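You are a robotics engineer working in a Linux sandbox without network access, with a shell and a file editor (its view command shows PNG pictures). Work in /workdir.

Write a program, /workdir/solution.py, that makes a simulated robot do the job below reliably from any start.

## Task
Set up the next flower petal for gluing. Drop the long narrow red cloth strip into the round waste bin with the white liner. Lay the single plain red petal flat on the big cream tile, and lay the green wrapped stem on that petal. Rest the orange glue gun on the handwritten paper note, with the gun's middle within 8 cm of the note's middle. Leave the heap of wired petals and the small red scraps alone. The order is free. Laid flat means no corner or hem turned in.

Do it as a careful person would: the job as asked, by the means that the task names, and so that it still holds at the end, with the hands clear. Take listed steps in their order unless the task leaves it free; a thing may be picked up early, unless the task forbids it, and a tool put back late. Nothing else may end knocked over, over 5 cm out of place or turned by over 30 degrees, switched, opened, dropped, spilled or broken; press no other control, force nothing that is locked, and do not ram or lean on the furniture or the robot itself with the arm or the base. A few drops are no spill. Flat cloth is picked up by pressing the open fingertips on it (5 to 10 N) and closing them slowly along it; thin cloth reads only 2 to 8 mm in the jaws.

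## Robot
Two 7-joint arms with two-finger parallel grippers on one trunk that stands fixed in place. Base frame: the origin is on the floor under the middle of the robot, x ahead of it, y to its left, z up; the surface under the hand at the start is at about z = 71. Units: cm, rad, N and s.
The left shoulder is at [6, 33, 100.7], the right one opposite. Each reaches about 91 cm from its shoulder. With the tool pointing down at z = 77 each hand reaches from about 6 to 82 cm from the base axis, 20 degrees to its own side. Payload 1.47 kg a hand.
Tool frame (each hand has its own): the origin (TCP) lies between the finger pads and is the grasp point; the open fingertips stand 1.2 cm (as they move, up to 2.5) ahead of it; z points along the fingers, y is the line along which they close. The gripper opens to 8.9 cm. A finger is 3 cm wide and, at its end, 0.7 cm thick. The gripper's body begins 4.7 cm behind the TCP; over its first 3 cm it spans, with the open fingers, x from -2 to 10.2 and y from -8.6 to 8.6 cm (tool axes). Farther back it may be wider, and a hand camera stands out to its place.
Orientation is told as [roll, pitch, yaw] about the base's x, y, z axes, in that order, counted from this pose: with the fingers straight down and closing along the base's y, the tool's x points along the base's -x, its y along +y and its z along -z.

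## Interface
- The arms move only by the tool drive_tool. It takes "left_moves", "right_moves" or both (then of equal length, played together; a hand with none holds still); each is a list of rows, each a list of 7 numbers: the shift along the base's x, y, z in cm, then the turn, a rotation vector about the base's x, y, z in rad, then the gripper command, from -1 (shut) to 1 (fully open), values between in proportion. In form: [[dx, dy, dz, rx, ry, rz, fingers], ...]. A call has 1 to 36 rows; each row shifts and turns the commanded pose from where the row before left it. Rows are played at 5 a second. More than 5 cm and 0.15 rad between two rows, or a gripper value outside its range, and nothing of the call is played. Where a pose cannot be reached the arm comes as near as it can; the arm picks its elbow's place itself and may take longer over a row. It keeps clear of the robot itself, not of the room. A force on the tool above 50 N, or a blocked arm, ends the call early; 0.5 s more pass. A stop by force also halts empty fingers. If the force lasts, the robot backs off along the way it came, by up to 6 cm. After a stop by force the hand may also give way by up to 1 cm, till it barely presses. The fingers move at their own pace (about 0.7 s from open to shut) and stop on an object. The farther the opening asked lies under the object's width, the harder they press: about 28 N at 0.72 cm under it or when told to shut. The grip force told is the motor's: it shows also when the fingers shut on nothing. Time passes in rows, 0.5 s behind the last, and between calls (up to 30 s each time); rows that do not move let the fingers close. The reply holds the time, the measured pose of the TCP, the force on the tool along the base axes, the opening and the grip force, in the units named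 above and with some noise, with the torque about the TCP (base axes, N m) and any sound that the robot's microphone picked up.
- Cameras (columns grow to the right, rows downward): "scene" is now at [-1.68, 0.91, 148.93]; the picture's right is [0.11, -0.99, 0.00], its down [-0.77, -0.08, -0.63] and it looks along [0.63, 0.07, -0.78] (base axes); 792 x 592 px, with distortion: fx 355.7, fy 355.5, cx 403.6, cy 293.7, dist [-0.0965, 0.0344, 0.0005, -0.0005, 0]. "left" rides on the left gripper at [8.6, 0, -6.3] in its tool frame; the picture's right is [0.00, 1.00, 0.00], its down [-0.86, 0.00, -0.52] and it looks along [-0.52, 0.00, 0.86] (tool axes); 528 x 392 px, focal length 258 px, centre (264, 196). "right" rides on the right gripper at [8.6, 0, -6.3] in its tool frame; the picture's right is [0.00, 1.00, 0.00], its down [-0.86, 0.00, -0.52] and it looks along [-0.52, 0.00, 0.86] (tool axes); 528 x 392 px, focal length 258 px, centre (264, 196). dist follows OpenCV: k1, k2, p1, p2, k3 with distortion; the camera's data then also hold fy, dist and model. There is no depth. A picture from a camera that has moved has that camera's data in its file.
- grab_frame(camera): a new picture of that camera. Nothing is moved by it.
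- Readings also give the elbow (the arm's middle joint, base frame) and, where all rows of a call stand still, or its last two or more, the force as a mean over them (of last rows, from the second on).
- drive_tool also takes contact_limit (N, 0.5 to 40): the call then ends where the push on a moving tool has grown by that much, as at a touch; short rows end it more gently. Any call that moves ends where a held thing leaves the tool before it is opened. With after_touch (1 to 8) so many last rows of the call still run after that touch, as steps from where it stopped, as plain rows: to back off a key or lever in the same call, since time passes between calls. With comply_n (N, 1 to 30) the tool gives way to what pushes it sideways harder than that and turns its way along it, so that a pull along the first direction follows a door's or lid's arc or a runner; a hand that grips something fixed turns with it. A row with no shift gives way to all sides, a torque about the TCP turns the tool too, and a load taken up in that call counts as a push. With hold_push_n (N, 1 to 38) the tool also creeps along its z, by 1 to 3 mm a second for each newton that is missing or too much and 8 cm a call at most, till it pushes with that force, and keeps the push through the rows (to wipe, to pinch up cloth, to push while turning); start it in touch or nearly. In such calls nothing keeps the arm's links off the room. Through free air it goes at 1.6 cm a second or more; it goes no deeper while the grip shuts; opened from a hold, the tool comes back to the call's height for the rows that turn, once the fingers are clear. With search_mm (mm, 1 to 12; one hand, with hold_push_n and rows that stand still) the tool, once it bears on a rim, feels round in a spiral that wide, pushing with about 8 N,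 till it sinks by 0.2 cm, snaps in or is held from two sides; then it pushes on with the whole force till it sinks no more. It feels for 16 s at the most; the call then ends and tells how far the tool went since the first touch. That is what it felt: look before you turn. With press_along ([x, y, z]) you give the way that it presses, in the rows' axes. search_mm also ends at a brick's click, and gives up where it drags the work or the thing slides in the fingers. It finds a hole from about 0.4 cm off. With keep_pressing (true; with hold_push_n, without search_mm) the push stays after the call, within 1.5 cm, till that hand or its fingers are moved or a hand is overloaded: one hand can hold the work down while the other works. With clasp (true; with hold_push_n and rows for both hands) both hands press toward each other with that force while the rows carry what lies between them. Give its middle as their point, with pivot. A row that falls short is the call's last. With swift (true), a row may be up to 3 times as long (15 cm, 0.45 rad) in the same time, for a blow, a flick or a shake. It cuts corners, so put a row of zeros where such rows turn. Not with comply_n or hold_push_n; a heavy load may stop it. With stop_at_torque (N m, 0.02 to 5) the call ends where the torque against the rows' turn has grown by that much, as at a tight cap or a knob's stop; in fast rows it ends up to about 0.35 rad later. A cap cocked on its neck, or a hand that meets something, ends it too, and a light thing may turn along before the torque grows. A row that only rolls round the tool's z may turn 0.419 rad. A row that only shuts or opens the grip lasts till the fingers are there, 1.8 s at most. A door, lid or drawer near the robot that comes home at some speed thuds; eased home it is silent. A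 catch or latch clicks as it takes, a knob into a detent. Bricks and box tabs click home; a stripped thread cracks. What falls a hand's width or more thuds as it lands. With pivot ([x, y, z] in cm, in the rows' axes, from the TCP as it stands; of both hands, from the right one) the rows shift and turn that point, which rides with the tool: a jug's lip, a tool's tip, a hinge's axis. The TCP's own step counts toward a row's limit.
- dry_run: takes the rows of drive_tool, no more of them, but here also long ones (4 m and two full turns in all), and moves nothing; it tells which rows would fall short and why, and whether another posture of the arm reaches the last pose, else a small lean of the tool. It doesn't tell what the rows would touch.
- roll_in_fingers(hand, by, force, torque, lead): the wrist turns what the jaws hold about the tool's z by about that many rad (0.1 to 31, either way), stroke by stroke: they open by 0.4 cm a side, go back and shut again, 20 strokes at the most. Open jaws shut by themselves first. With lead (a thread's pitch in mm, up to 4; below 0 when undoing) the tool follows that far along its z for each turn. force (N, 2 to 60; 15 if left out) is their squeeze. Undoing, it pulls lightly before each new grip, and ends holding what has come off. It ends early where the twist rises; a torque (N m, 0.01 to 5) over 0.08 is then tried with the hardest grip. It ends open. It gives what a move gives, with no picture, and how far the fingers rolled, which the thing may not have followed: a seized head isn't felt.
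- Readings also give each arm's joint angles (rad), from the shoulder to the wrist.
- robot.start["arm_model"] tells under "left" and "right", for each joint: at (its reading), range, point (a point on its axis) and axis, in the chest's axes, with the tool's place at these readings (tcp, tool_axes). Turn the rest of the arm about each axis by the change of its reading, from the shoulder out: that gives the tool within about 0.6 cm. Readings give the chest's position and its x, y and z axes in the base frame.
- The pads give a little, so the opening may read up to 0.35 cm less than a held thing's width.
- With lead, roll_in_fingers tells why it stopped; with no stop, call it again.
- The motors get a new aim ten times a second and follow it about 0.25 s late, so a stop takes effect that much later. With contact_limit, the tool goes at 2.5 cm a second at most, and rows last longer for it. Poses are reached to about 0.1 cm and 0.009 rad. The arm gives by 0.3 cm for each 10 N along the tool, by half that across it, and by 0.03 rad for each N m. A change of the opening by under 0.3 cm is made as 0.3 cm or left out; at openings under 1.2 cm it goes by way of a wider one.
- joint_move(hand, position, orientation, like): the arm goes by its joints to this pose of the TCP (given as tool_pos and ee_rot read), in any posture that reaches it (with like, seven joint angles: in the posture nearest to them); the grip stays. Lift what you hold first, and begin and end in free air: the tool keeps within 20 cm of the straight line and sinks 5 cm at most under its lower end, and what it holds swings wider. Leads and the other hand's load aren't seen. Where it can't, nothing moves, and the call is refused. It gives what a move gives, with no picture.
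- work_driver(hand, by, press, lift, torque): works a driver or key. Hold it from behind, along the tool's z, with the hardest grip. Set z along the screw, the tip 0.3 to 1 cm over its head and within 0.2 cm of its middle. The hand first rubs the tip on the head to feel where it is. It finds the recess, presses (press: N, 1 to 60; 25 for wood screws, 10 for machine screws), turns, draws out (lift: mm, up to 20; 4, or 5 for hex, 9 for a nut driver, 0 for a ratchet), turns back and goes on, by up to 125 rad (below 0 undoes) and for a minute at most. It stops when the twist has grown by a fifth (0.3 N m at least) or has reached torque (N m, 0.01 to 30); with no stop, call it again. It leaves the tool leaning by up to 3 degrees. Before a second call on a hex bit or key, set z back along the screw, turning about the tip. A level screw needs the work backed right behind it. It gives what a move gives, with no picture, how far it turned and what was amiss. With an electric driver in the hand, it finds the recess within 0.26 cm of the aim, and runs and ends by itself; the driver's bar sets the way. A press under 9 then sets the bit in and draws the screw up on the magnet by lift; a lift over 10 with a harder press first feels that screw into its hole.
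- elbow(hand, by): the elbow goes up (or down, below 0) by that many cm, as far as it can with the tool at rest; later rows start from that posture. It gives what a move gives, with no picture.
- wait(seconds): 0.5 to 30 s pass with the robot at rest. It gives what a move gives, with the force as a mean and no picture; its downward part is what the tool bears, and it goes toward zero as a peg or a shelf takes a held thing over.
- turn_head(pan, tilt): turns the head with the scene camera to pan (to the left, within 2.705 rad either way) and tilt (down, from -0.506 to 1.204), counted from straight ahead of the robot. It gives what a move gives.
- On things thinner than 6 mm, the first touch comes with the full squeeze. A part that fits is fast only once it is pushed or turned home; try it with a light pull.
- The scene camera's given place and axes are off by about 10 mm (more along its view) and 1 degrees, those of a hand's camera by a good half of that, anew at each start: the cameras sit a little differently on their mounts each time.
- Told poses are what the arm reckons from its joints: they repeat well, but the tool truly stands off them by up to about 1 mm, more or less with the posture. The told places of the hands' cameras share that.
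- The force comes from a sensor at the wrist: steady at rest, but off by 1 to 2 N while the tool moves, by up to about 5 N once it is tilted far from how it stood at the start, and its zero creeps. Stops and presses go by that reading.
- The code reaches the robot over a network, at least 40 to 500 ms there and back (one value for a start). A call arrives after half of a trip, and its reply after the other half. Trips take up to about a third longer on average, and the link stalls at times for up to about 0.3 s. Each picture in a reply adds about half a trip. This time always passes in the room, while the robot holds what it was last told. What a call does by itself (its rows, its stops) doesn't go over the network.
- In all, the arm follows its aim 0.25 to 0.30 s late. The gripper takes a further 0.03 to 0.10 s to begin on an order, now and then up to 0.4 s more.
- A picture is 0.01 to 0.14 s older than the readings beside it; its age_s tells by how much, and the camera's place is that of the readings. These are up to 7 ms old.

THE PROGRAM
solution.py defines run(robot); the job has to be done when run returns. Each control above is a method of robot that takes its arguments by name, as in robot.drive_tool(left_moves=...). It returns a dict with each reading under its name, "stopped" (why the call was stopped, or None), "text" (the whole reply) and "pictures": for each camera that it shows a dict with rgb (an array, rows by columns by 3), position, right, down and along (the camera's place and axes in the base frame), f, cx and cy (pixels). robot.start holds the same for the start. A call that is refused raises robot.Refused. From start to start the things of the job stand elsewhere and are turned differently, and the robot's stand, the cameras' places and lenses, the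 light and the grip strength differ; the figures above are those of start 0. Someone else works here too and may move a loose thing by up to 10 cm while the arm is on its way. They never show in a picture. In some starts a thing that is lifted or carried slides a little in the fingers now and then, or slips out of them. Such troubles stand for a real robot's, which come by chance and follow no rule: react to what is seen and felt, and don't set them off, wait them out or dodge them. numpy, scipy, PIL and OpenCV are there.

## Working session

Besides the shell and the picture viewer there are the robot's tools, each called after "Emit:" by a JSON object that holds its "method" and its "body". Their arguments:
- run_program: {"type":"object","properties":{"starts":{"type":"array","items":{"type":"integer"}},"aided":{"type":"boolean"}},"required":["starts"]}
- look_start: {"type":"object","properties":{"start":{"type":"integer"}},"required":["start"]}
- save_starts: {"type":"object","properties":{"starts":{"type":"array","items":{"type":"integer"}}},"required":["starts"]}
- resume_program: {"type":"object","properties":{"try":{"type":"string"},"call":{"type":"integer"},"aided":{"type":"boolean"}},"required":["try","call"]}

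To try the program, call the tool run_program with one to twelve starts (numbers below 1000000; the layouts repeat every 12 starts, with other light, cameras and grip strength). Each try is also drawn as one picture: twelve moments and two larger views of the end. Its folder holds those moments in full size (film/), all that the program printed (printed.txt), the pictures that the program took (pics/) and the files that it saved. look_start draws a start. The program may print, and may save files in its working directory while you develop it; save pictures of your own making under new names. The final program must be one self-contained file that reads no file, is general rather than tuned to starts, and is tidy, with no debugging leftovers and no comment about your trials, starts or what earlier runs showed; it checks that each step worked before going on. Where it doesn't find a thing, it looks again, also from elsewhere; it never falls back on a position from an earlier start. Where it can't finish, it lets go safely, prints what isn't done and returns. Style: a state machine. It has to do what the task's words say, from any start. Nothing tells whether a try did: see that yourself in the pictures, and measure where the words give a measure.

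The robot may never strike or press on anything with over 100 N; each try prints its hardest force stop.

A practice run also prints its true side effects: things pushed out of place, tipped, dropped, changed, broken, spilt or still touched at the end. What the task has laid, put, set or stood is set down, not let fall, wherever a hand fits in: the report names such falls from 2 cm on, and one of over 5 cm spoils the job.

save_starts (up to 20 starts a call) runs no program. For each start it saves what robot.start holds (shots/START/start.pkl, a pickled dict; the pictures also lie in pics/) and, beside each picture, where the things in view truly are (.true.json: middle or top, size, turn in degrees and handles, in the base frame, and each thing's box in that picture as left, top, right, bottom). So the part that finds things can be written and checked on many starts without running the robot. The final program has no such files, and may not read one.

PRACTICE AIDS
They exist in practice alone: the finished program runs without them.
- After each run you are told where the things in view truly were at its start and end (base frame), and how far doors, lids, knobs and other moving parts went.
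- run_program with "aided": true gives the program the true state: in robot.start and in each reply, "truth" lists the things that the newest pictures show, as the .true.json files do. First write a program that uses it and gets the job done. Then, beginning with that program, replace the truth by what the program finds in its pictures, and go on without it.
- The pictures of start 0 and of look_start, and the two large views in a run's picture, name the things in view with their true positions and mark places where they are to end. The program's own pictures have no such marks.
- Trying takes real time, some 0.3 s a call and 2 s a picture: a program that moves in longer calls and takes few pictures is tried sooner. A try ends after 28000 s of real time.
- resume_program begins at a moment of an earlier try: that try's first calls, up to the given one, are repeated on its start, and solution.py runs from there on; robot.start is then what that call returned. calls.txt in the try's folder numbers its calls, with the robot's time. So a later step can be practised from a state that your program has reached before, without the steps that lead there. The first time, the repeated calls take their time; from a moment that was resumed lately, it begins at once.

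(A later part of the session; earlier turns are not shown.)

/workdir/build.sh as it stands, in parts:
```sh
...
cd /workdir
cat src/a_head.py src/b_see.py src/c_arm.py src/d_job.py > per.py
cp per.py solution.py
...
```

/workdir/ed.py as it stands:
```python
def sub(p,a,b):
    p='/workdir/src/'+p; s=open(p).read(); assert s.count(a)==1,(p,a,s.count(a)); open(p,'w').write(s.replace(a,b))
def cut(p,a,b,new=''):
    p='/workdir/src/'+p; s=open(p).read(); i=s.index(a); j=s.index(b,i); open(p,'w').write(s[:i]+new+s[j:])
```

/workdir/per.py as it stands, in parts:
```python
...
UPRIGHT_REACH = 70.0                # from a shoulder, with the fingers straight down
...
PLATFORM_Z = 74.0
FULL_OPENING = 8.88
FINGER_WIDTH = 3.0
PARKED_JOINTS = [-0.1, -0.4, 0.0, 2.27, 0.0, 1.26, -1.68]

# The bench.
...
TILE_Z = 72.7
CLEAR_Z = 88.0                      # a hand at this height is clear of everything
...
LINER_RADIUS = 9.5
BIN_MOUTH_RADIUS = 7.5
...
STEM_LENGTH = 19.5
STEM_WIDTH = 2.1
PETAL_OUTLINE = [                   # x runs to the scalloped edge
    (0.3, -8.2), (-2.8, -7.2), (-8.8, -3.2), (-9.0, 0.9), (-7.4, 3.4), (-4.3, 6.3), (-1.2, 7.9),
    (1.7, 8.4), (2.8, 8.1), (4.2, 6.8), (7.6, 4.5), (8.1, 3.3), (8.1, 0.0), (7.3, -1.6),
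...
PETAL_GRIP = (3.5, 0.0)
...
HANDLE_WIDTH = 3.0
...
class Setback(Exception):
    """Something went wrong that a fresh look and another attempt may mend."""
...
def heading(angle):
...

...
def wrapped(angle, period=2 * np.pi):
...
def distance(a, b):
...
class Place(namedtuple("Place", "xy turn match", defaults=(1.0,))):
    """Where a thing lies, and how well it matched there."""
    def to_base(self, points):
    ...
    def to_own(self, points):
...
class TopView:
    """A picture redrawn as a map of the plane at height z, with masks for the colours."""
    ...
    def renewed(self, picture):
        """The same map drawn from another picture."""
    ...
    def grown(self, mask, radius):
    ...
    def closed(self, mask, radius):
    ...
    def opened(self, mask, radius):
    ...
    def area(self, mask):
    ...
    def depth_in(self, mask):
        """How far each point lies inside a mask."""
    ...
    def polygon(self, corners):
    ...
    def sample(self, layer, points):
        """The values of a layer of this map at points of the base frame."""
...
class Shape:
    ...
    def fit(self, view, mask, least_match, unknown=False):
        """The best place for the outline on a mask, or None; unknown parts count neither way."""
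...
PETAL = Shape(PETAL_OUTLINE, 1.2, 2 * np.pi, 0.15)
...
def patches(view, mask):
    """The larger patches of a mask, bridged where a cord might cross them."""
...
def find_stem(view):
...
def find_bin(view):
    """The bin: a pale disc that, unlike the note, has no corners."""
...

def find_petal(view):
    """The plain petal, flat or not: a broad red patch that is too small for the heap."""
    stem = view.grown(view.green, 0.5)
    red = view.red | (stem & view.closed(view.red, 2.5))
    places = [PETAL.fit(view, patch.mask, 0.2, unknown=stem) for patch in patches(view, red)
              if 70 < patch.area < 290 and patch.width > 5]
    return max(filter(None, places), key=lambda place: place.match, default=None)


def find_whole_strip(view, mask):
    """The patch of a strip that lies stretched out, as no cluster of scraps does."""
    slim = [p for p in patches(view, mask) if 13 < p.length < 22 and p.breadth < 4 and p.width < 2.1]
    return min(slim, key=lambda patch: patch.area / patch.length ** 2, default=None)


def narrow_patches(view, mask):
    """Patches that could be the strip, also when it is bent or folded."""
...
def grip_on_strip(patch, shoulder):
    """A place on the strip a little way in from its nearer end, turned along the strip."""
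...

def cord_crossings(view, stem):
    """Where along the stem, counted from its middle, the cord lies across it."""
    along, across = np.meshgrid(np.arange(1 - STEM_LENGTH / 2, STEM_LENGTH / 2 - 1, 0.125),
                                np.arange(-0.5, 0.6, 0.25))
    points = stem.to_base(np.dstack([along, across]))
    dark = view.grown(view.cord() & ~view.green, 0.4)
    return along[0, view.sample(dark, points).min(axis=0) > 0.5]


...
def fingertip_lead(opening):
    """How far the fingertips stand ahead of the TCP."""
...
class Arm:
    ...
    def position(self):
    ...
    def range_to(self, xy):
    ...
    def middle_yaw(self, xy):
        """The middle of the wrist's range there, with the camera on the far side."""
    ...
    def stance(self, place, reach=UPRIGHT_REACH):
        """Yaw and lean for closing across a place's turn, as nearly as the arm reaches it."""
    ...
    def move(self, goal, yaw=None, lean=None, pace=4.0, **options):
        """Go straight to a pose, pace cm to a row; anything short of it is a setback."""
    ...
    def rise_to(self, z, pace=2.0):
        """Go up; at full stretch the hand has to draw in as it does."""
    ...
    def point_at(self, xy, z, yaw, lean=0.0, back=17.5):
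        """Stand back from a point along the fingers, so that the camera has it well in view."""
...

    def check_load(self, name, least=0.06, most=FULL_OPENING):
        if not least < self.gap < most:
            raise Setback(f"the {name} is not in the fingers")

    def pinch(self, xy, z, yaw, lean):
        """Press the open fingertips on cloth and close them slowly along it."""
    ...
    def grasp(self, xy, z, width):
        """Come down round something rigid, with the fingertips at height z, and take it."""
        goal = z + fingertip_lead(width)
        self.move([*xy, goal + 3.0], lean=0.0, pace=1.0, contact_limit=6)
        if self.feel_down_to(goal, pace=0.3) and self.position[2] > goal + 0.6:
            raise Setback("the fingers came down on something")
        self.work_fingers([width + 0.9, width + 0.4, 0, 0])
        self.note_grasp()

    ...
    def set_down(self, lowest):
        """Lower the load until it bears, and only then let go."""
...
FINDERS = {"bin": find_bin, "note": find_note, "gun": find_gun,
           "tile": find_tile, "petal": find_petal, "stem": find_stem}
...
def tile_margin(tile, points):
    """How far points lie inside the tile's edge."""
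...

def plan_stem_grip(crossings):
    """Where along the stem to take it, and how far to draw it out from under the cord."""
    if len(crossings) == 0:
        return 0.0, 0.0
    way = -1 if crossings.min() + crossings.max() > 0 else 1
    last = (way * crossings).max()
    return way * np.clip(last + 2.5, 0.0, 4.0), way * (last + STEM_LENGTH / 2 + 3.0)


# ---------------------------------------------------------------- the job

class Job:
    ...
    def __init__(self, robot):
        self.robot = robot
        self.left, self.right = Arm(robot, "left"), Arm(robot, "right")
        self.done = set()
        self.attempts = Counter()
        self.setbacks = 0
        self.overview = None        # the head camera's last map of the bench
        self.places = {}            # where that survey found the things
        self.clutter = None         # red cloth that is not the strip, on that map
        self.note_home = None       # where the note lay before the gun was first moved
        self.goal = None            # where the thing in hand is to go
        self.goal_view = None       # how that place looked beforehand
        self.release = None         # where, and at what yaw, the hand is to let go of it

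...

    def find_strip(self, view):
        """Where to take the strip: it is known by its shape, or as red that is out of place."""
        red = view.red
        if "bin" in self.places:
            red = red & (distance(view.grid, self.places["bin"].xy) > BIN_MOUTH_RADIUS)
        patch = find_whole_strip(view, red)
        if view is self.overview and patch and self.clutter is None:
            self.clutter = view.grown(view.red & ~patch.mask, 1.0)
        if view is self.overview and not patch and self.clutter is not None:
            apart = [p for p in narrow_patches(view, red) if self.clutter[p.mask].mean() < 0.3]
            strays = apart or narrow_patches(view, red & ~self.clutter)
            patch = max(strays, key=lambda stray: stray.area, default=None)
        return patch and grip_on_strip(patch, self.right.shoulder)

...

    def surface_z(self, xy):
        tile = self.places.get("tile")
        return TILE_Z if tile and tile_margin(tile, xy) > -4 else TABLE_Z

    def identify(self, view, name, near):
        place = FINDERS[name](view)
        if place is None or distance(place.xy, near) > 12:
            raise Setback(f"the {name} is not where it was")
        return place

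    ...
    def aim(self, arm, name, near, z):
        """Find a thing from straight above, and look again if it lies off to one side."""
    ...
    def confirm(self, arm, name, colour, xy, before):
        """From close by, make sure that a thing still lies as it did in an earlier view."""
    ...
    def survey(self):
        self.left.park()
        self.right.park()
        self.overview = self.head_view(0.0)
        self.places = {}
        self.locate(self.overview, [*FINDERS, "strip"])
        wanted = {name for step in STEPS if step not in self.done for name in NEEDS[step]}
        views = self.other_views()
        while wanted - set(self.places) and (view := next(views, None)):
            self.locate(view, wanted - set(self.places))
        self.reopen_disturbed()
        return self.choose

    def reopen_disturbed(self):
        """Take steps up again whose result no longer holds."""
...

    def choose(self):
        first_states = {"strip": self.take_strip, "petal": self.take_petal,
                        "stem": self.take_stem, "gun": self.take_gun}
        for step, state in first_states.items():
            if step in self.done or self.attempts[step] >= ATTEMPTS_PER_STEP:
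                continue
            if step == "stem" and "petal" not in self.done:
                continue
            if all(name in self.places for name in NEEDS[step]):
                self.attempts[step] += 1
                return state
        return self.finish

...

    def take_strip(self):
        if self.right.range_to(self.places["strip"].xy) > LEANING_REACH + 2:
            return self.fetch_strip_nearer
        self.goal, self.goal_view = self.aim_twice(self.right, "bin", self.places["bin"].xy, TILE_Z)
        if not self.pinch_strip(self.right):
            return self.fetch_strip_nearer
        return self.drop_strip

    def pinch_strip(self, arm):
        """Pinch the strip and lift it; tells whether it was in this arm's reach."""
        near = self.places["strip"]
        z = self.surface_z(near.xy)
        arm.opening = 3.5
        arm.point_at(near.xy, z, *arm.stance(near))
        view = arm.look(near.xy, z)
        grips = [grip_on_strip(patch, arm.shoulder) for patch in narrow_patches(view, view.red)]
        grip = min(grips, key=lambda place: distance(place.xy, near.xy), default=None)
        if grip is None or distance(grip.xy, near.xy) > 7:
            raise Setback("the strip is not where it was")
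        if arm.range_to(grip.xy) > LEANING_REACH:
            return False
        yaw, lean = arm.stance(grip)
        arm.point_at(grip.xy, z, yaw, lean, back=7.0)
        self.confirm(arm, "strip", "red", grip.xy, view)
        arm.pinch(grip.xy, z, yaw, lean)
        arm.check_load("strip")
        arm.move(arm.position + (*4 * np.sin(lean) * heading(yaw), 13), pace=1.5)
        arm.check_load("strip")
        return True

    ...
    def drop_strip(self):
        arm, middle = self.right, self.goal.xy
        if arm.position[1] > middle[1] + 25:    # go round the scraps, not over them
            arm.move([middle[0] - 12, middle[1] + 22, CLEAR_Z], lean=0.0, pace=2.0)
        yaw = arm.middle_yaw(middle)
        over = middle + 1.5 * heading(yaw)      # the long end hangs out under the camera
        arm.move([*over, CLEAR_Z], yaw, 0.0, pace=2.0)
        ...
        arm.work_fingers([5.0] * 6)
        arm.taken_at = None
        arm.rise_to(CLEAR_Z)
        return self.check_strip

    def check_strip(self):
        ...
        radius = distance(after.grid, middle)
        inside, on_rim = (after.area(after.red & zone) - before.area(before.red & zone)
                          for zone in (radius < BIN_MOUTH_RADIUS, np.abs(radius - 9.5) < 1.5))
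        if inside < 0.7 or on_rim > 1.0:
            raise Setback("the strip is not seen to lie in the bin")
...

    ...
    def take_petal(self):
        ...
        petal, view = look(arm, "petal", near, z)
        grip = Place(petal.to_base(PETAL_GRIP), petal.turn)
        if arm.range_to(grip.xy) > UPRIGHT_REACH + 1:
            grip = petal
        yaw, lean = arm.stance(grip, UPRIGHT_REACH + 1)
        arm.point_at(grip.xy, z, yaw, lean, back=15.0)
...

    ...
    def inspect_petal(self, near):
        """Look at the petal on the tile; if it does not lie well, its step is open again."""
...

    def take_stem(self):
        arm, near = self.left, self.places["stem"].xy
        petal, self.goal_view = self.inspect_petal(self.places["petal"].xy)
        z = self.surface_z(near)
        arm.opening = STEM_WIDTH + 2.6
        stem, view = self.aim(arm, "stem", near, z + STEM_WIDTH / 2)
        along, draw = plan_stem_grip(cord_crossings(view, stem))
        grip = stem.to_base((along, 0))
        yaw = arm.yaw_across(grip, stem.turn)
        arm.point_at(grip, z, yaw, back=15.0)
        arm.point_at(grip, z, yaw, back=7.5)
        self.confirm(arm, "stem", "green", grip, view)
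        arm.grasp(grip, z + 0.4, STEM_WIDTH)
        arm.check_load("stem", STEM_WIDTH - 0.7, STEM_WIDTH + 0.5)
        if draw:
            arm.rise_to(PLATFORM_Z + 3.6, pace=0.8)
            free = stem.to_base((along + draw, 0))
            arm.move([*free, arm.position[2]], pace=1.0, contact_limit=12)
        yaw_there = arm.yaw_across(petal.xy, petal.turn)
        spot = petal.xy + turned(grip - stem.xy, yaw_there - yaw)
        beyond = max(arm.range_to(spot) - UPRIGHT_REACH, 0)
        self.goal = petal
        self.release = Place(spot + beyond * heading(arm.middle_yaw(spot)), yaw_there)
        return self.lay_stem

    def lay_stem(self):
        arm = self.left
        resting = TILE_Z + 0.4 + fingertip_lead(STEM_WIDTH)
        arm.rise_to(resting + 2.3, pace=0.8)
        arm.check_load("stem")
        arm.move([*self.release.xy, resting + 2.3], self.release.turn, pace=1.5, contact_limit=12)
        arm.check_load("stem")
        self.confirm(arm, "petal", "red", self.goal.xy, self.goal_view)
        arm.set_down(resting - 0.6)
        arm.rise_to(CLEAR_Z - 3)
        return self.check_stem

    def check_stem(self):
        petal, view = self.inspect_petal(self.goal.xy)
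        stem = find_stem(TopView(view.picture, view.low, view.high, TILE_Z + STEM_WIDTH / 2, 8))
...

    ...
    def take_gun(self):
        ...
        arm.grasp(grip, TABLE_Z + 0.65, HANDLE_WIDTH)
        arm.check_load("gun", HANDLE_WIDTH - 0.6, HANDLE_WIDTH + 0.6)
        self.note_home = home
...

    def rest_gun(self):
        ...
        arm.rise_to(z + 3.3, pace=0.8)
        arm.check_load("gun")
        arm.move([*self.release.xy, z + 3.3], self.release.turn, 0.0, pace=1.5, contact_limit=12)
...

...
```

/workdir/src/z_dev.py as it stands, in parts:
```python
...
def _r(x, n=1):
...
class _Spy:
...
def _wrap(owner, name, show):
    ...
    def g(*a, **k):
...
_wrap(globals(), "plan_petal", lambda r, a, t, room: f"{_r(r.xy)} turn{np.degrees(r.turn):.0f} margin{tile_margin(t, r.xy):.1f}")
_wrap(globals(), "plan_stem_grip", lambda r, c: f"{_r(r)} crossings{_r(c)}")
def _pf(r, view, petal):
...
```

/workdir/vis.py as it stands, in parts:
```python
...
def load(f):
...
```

View /workdir/tmp/m.png

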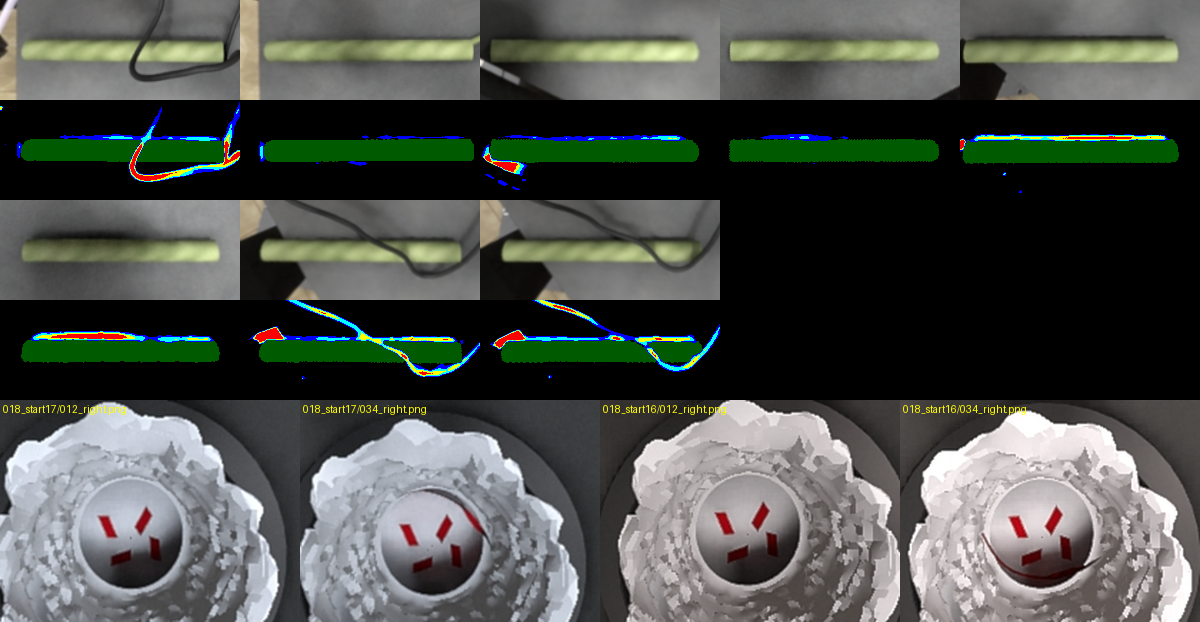

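```bash
cd /workdir && cat > tmp/e.py <<'EOF'
import sys; sys.path.insert(0,'/workdir')
from ed import sub, cut
# ---- seeing
s=open('/workdir/src/b_see.py').read(); s=s[:s.index('def cord_crossings')].rstrip()+'\n\n\n'; open('/workdir/src/b_see.py','w').write(s)
cut('b_see.py','def find_petal(','def find_whole_strip','''def find_petal(view, ignored=False):
    """The plain petal, flat or not: a broad red patch; a larger one has to show its outline."""
    stem = view.grown(view.green, 0.5)
    red = (view.red | stem & view.closed(view.red, 2.5)) & ~np.asarray(ignored)
    places = [PETAL.fit(view, patch.mask, 0.2 if patch.area < 260 else 0.65, unknown=stem)
              for patch in patches(view, red) if patch.area > 70 and patch.width > 5]
    return max(filter(None, places), key=lambda place: place.match, default=None)


''')
# ---- planning
cut('d_job.py','def plan_stem_grip(','# ---------------------------------------------------------------- the job','''def best_grip(view, blocked, opening, options, misses):
    """Of (grip, cost) options, the one with the most room for the fingers as they close.

    Places where a grip has come up wrong before are shunned.
    """
    clearance = np.minimum(view.depth_in(~blocked), 2.0)
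    sweep = list(itertools.product(np.linspace(-1, 1, 5) * FINGER_WIDTH / 2,
                                   np.linspace(-1, 1, 13) * (opening / 2 + 0.7)))

    def merit(option):
        grip, cost = option
        room = view.sample(clearance, grip.to_base(sweep))
        return room.min() + room.mean() - cost - sum(distance(grip.xy, xy) < 2.5 for xy in misses)

    return max(options, key=merit)[0]


def plan_petal_grip(arm, view, petal, misses):
    """Where to pinch the petal: on bare cloth, and best a little toward its scalloped edge."""
    spots = petal.to_base(list(itertools.product(np.arange(-3.5, 4.6), np.arange(-4, 4.1))))
    costs = (0.3 * distance(spots, petal.to_base(PETAL_GRIP))
             + np.maximum(arm.range_to(spots) - UPRIGHT_REACH - 1, 0) / 2)
    options = [(Place(spot, petal.turn), cost) for spot, cost in zip(spots, costs)]
    return best_grip(view, ~view.red, arm.opening, options, misses)


def plan_stem_grip(arm, view, stem, misses):
    """Where to take the stem clear of the cord, and how far to draw it out from under it."""
    along, across = np.moveaxis(stem.to_own(view.grid), 2, 0)
    shadow = np.abs(np.abs(across) - 1.3) < 0.6     # along its sides, and much like the cord
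    cord = view.opened(view.cord() & ~view.green, 0.13) & ~shadow
    crossings = along[cord & (np.abs(across) < 0.4) & (np.abs(along) < STEM_LENGTH / 2 - 0.6)]
    first, last = (crossings.min(), crossings.max()) if crossings.size else (0, 0)
    options = [(Place(stem.to_base((x, 0)), stem.turn), 0.15 * abs(x) + 3 * (first < x < last))
               for x in np.arange(-6.5, 6.6, 0.5)]
    grip = best_grip(view, cord, arm.opening, options, misses)
    if crossings.size == 0:
        return grip, 0.0
    if stem.to_own(grip.xy)[0] < first:
        return grip, first - STEM_LENGTH / 2 - 3.0
    return grip, last + STEM_LENGTH / 2 + 3.0


def plan_stem_aside(view, tile):
    """A free place for the stem on the table in front of the tile."""
    clearance = view.depth_in(~(view.coloured | view.pale | view.cord()))
    spots = tile.xy + list(itertools.product(np.arange(-46, -33, 2), np.arange(-20, 13, 2)))
    places = [Place(spot, turn) for spot in spots for turn in (0.0, np.pi / 2)]
    return max(places, key=lambda place: view.sample(clearance, place.to_base(STEM_AXIS)).min())


''')
sub('a_head.py','STEM_WIDTH = 2.1\n','STEM_WIDTH = 2.1\nSTEM_AXIS = [(x, 0.0) for x in np.linspace(-0.5, 0.5, 11) * STEM_LENGTH]\n')
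sub('a_head.py','FINGER_WIDTH = 3.0\n','FINGER_WIDTH = 3.0\nGAPS = {"strip": (0.06, 1.0), "petal": (0.06, 1.0), "stem": (1.5, 2.2), "gun": (2.4, 3.7)}\n')
sub('c_arm.py','''    def check_load(self, name, least=0.06, most=FULL_OPENING):
        if not least < self.gap < most:
            raise Setback(f"the {name} is not in the fingers")
''','''    def check_load(self, name):
        least, most = GAPS[name]
        if not least < self.gap < most:
            raise Setback(f"the fingers do not hold the {name} alone (gap {self.gap} cm)")
''')
sub('d_job.py','arm.check_load("stem", STEM_WIDTH - 0.7, STEM_WIDTH + 0.5)','arm.check_load("stem")')
sub('d_job.py','arm.check_load("gun", HANDLE_WIDTH - 0.6, HANDLE_WIDTH + 0.6)','arm.check_load("gun")')
# ---- job
sub('d_job.py','''        self.clutter = None         # red cloth that is not the strip, on that map
''','''        self.clutter = None         # the heap and the scraps, on that map
        self.tried_grips = {"petal": [], "stem": []}
        self.strip_let_go = False
''')
cut('d_job.py','    def find_strip(','    def surface_z(','''    def find_strip(self, view, clutter):
        """Where to take the strip: it is known by its shape, or as red that is out of place."""
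        red = view.red
        if "bin" in self.places:
            red = red & (distance(view.grid, self.places["bin"].xy) > BIN_MOUTH_RADIUS)
        patch = find_whole_strip(view, red)
        if patch is None and clutter.any():
            patch = max(narrow_patches(view, red & ~clutter), key=lambda p: p.area, default=None)
        return patch and grip_on_strip(patch, self.right.shoulder)

    def locate(self, view, names, clutter=None):
        clutter = np.zeros_like(view.seen) if clutter is None else clutter
        finders = {**FINDERS, "strip": lambda view: self.find_strip(view, clutter),
                   "petal": lambda view: find_petal(view, clutter)}
        for name in names:
            place = finders[name](view)
            if place is not None:
                self.places[name] = place

    def note_clutter(self):
        """Remember the red cloth that is neither the strip nor the petal."""
        view = self.overview
        strip = find_whole_strip(view, view.red)
        if self.clutter is None and strip and "petal" in self.places:
            petal = view.polygon(self.places["petal"].to_base(PETAL.outline))
            self.clutter = view.grown(view.red & ~strip.mask & ~view.grown(petal, 1.5), 1.0)

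''')
sub('d_job.py','''        place = FINDERS[name](view)
        if place is None or distance(place.xy, near) > 12:''','''        if name == "petal":                     # the heap is as red, but lies farther off
            place = find_petal(view, distance(view.grid, near) > 17)
        else:
            place = FINDERS[name](view)
        if place is None or distance(place.xy, near) > 12:''')
sub('d_job.py','''        self.locate(self.overview, [*FINDERS, "strip"])
''','''        self.locate(self.overview, [*FINDERS, "strip"], self.clutter)
        self.note_clutter()
''')
sub('d_job.py','''        self.reopen_disturbed()
''','''        if self.strip_let_go and "strip" not in self.places:
            self.done.add("strip")              # let go over the bin, and nowhere else to be seen
        self.reopen_disturbed()
''')
sub('d_job.py','''        arm.taken_at = None
        arm.rise_to(CLEAR_Z)
        return self.check_strip''','''        arm.taken_at = None
        self.strip_let_go = True
        arm.rise_to(CLEAR_Z)
        return self.check_strip''')
sub('d_job.py','''    def take_strip(self):
''','''    def take_strip(self):
        self.strip_let_go = False
''')
sub('d_job.py','''        inside, on_rim = (after.area(after.red & zone) - before.area(before.red & zone)
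                          for zone in (radius < BIN_MOUTH_RADIUS, np.abs(radius - 9.5) < 1.5))
        if inside < 0.7 or on_rim > 1.0:''','''        fresh = after.coloured & ~before.grown(before.coloured, 0.4) & before.seen
        on_rim = fresh & after.red & (np.abs(radius - LINER_RADIUS) < 1.5)
        if after.area(fresh & (radius < BIN_MOUTH_RADIUS)) < 0.5 or after.area(on_rim) > 1.0:''')
sub('d_job.py','''                self.attempts[step] += 1
                return state
''','''                self.attempts[step] += 1
                return self.take_stem if step == "petal" and self.stem_in_the_way() else state
''')
sub('d_job.py','''    def choose(self):''','''    def stem_in_the_way(self):
        """Whether the stem lies on the tile or on the petal before the petal is laid."""
        if "stem" not in self.places:
            return False
        axis = self.places["stem"].to_base(STEM_AXIS)
        return (tile_margin(self.places["tile"], axis).max() > 2.0
                or distance(axis, self.places["petal"].xy).min() < 7.0)

    def choose(self):''')
sub('d_job.py','''        grip = Place(petal.to_base(PETAL_GRIP), petal.turn)
        if arm.range_to(grip.xy) > UPRIGHT_REACH + 1:
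            grip = petal
''','''        grip = plan_petal_grip(arm, view, petal, self.tried_grips["petal"])
''')
sub('d_job.py','''        arm.pinch(grip.xy, z, yaw, lean)
        arm.check_load("petal")
''','''        self.tried_grips["petal"].append(grip.xy)
        arm.pinch(grip.xy, z, yaw, lean)
        arm.check_load("petal")
''')
cut('d_job.py','    def take_stem(','    def check_stem(','''    def take_stem(self):
        """Take the stem, to lay it on the petal or, before that is laid, out of the way."""
        arm, near = self.left, self.places["stem"].xy
        if "petal" in self.done:
            self.goal, self.goal_view = self.inspect_petal(self.places["petal"].xy)
        else:
            self.goal = plan_stem_aside(self.overview, self.places["tile"])
        z = self.surface_z(near)
        arm.opening = STEM_WIDTH + 2.0
        stem, view = self.aim(arm, "stem", near, z + STEM_WIDTH / 2)
        grip, draw = plan_stem_grip(arm, view, stem, self.tried_grips["stem"])
        yaw, lean = arm.stance(grip, UPRIGHT_REACH + 1)
        arm.point_at(grip.xy, z, yaw, lean, back=15.0)
        arm.point_at(grip.xy, z, yaw, lean, back=7.5)
        self.confirm(arm, "stem", "green", grip.xy, view)
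        self.tried_grips["stem"].append(grip.xy)
        arm.grasp(grip.xy, z + 0.4, STEM_WIDTH)
        arm.check_load("stem")
        if draw:
            arm.rise_to(PLATFORM_Z + 3.6, pace=0.8)
            arm.move([*grip.to_base((draw, 0)), arm.position[2]], pace=1.0, contact_limit=12)
        self.release = plan_release(arm, stem, Place(grip.xy, yaw), self.goal)
        return self.lay_stem

    def lay_stem(self):
        arm = self.left
        grip_height = 0.4 + fingertip_lead(STEM_WIDTH)
        high = TILE_Z + grip_height + 2.3
        arm.rise_to(high, pace=0.8)
        arm.check_load("stem")
        arm.move([*self.release.xy, high], self.release.turn, pace=1.5, contact_limit=12)
        arm.check_load("stem")
        if "petal" in self.done:
            self.confirm(arm, "petal", "red", self.goal.xy, self.goal_view)
        arm.set_down(self.surface_z(self.goal.xy) + grip_height - 0.6)
        arm.rise_to(CLEAR_Z - 3)
        return self.check_stem if "petal" in self.done else self.survey

''')
sub('d_job.py','''def plan_stem_aside(''','''def plan_release(arm, stem, hand, goal):
    """Where the hand that holds the stem lets go, to leave it on a goal either way round."""
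    options = []
    for turn in goal.turn + np.array([0, np.pi]):
        spot = Place(goal.xy, turn).to_base(stem.to_own(hand.xy))
        middle = arm.middle_yaw(spot)
        swing = wrapped(hand.turn + turn - stem.turn - middle)
        beyond = max(arm.range_to(spot) - UPRIGHT_REACH, 0)
        cost = 2 * beyond + abs(swing) + 10 * (abs(swing) > 2.8)
        options.append((cost, Place(spot + beyond * heading(middle), middle + swing)))
    return min(options, key=lambda option: option[0])[1]


def plan_stem_aside(''')
sub('c_arm.py','self.move([*xy, goal + 3.0], lean=0.0, pace=1.0, contact_limit=6)','self.move([*xy, goal + 3.0], pace=1.0, contact_limit=6)')
sub('z_dev.py','''lambda r, c: f"{_r(r)} crossings{_r(c)}")''','''lambda r, a, v, s, m: f"along{_r(s.to_own(r[0].xy)[0])} draw{_r(r[1])}")
_wrap(globals(), "plan_petal_grip", lambda r, a, v, p, m: f"{_r(p.to_own(r.xy))}")''')
EOF
python3 tmp/e.py; ./build.sh dev; cat > t12.py <<'EOF'
import glob,sys
from per import *
from vis import load
class A: opening=4.1
for f in '010_start7/pics/076 012_start2/pics/081 012_start3/pics/080 018_start13/pics/082 018_start16/pics/085 018_start17/pics/107 018_start20/pics/087 018_start20/pics/112'.split():
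    c=load(f'runs/{f}_left.png'); m=(c['position']+c['along']*(c['position'][2]-72)/-c['along'][2]*0.6)[:2]
    v=TopView(c,m-20,m+20,72.05,8); s=find_stem(v); g,d=plan_stem_grip(A,v,s,[]); print(f,np.round(s.to_own(g.xy)[0],1),round(d,1),round(np.degrees(s.turn)))
for s in (13,16,17,20):
    fs=sorted(glob.glob(f'runs/018_start{s}/pics/*right.png')); out=[]
    for a,b in ((2,5),(2,1)):
        c=load(fs[a]); m=(c['position']+c['along']*(c['position'][2]-72)/-c['along'][2]*0.6)[:2]
        before=TopView(c,m-20,m+20,TILE_Z,8); p=find_bin(before); after=before.renewed(load(fs[b])); r=distance(after.grid,p.xy)
        fresh=after.coloured&~before.grown(before.coloured,0.4)&before.seen
        out.append((after.area(fresh&(r<7.5)),after.area(fresh&after.red&(abs(r-9.5)<1.5))))
    print(s,np.round(out,2).tolist())
for f in sorted(glob.glob('runs/018_start20/pics/*left.png'))[-4:]:
    c=load(f); m=np.array([76.,27]); v=TopView(c,m-23,m+23,TILE_Z,8); print(f[-13:],find_petal(v,distance(v.grid,m)>17))
EOF
python3 t12.py
```

```text
unused local contour in __init__
unused globals []
unused methods []
long lines [314, 646, 653]
010_start7/pics/076 -2.5 0.0 0
012_start2/pics/081 0.0 0.0 0
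012_start3/pics/080 0.0 0.0 64
018_start13/pics/082 0.0 0.0 117
018_start16/pics/085 0.0 0.0 52
018_start17/pics/107 1.0 0.0 94
018_start20/pics/087 -5.5 0.0 30
018_start20/pics/112 2.0 -8.2 36
13 [[4.5, 0.0], [3.7, 0.0]]
16 [[3.67, 0.0], [3.7, 0.0]]
17 [[0.97, 0.0], [3.62, 0.0]]
20 [[2.98, 0.0], [3.59, 0.0]]
/319_left.png None
/325_left.png Place(xy=array([77.06185048, 28.02987451]), turn=np.float64(1.2201335314206787), match=np.float64(0.7173027838257632))
/327_left.png Place(xy=array([77.09950514, 27.86155815]), turn=np.float64(1.2656646314719477), match=np.float64(0.8581328045940554))
/336_left.png None
```

```bash
cd /workdir; ls; wc -l src/*; cat build.sh
```

```text
build.sh
e1.py
e2.py
e3.py
e4.py
e5.py
ed.py
explib.py
kin.py
lg.sh
lint.py
mont.py
mont2.py
ortho_runs.py
per.py
pics
runs
shots
solution.py
src
start0
t10.py
t11.py
t12.py
t2.py
t3.py
t4.py
t5.py
t6.py
t7.py
t8.py
t9.py
t_mask.py
t_per.py
tmp
tools_sum.py
vis.py
  110 src/a_head.py
  247 src/b_see.py
  212 src/c_arm.py
  633 src/d_job.py
   67 src/z_dev.py
   16 src/z_x1.py
   14 src/z_x2.py
   13 src/z_x3.py
 1312 total
#!/bin/sh
# build.sh [dev [python line]] -> solution.py (dev adds the tracing wrapper)
cd /workdir
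cat src/a_head.py src/b_see.py src/c_arm.py src/d_job.py > per.py
cp per.py solution.py
python3 lint.py solution.py
[ -n "$2" ] && echo "$2" >> solution.py
[ -n "$1" ] && cat src/z_$1.py >> solution.py
exit 0
```

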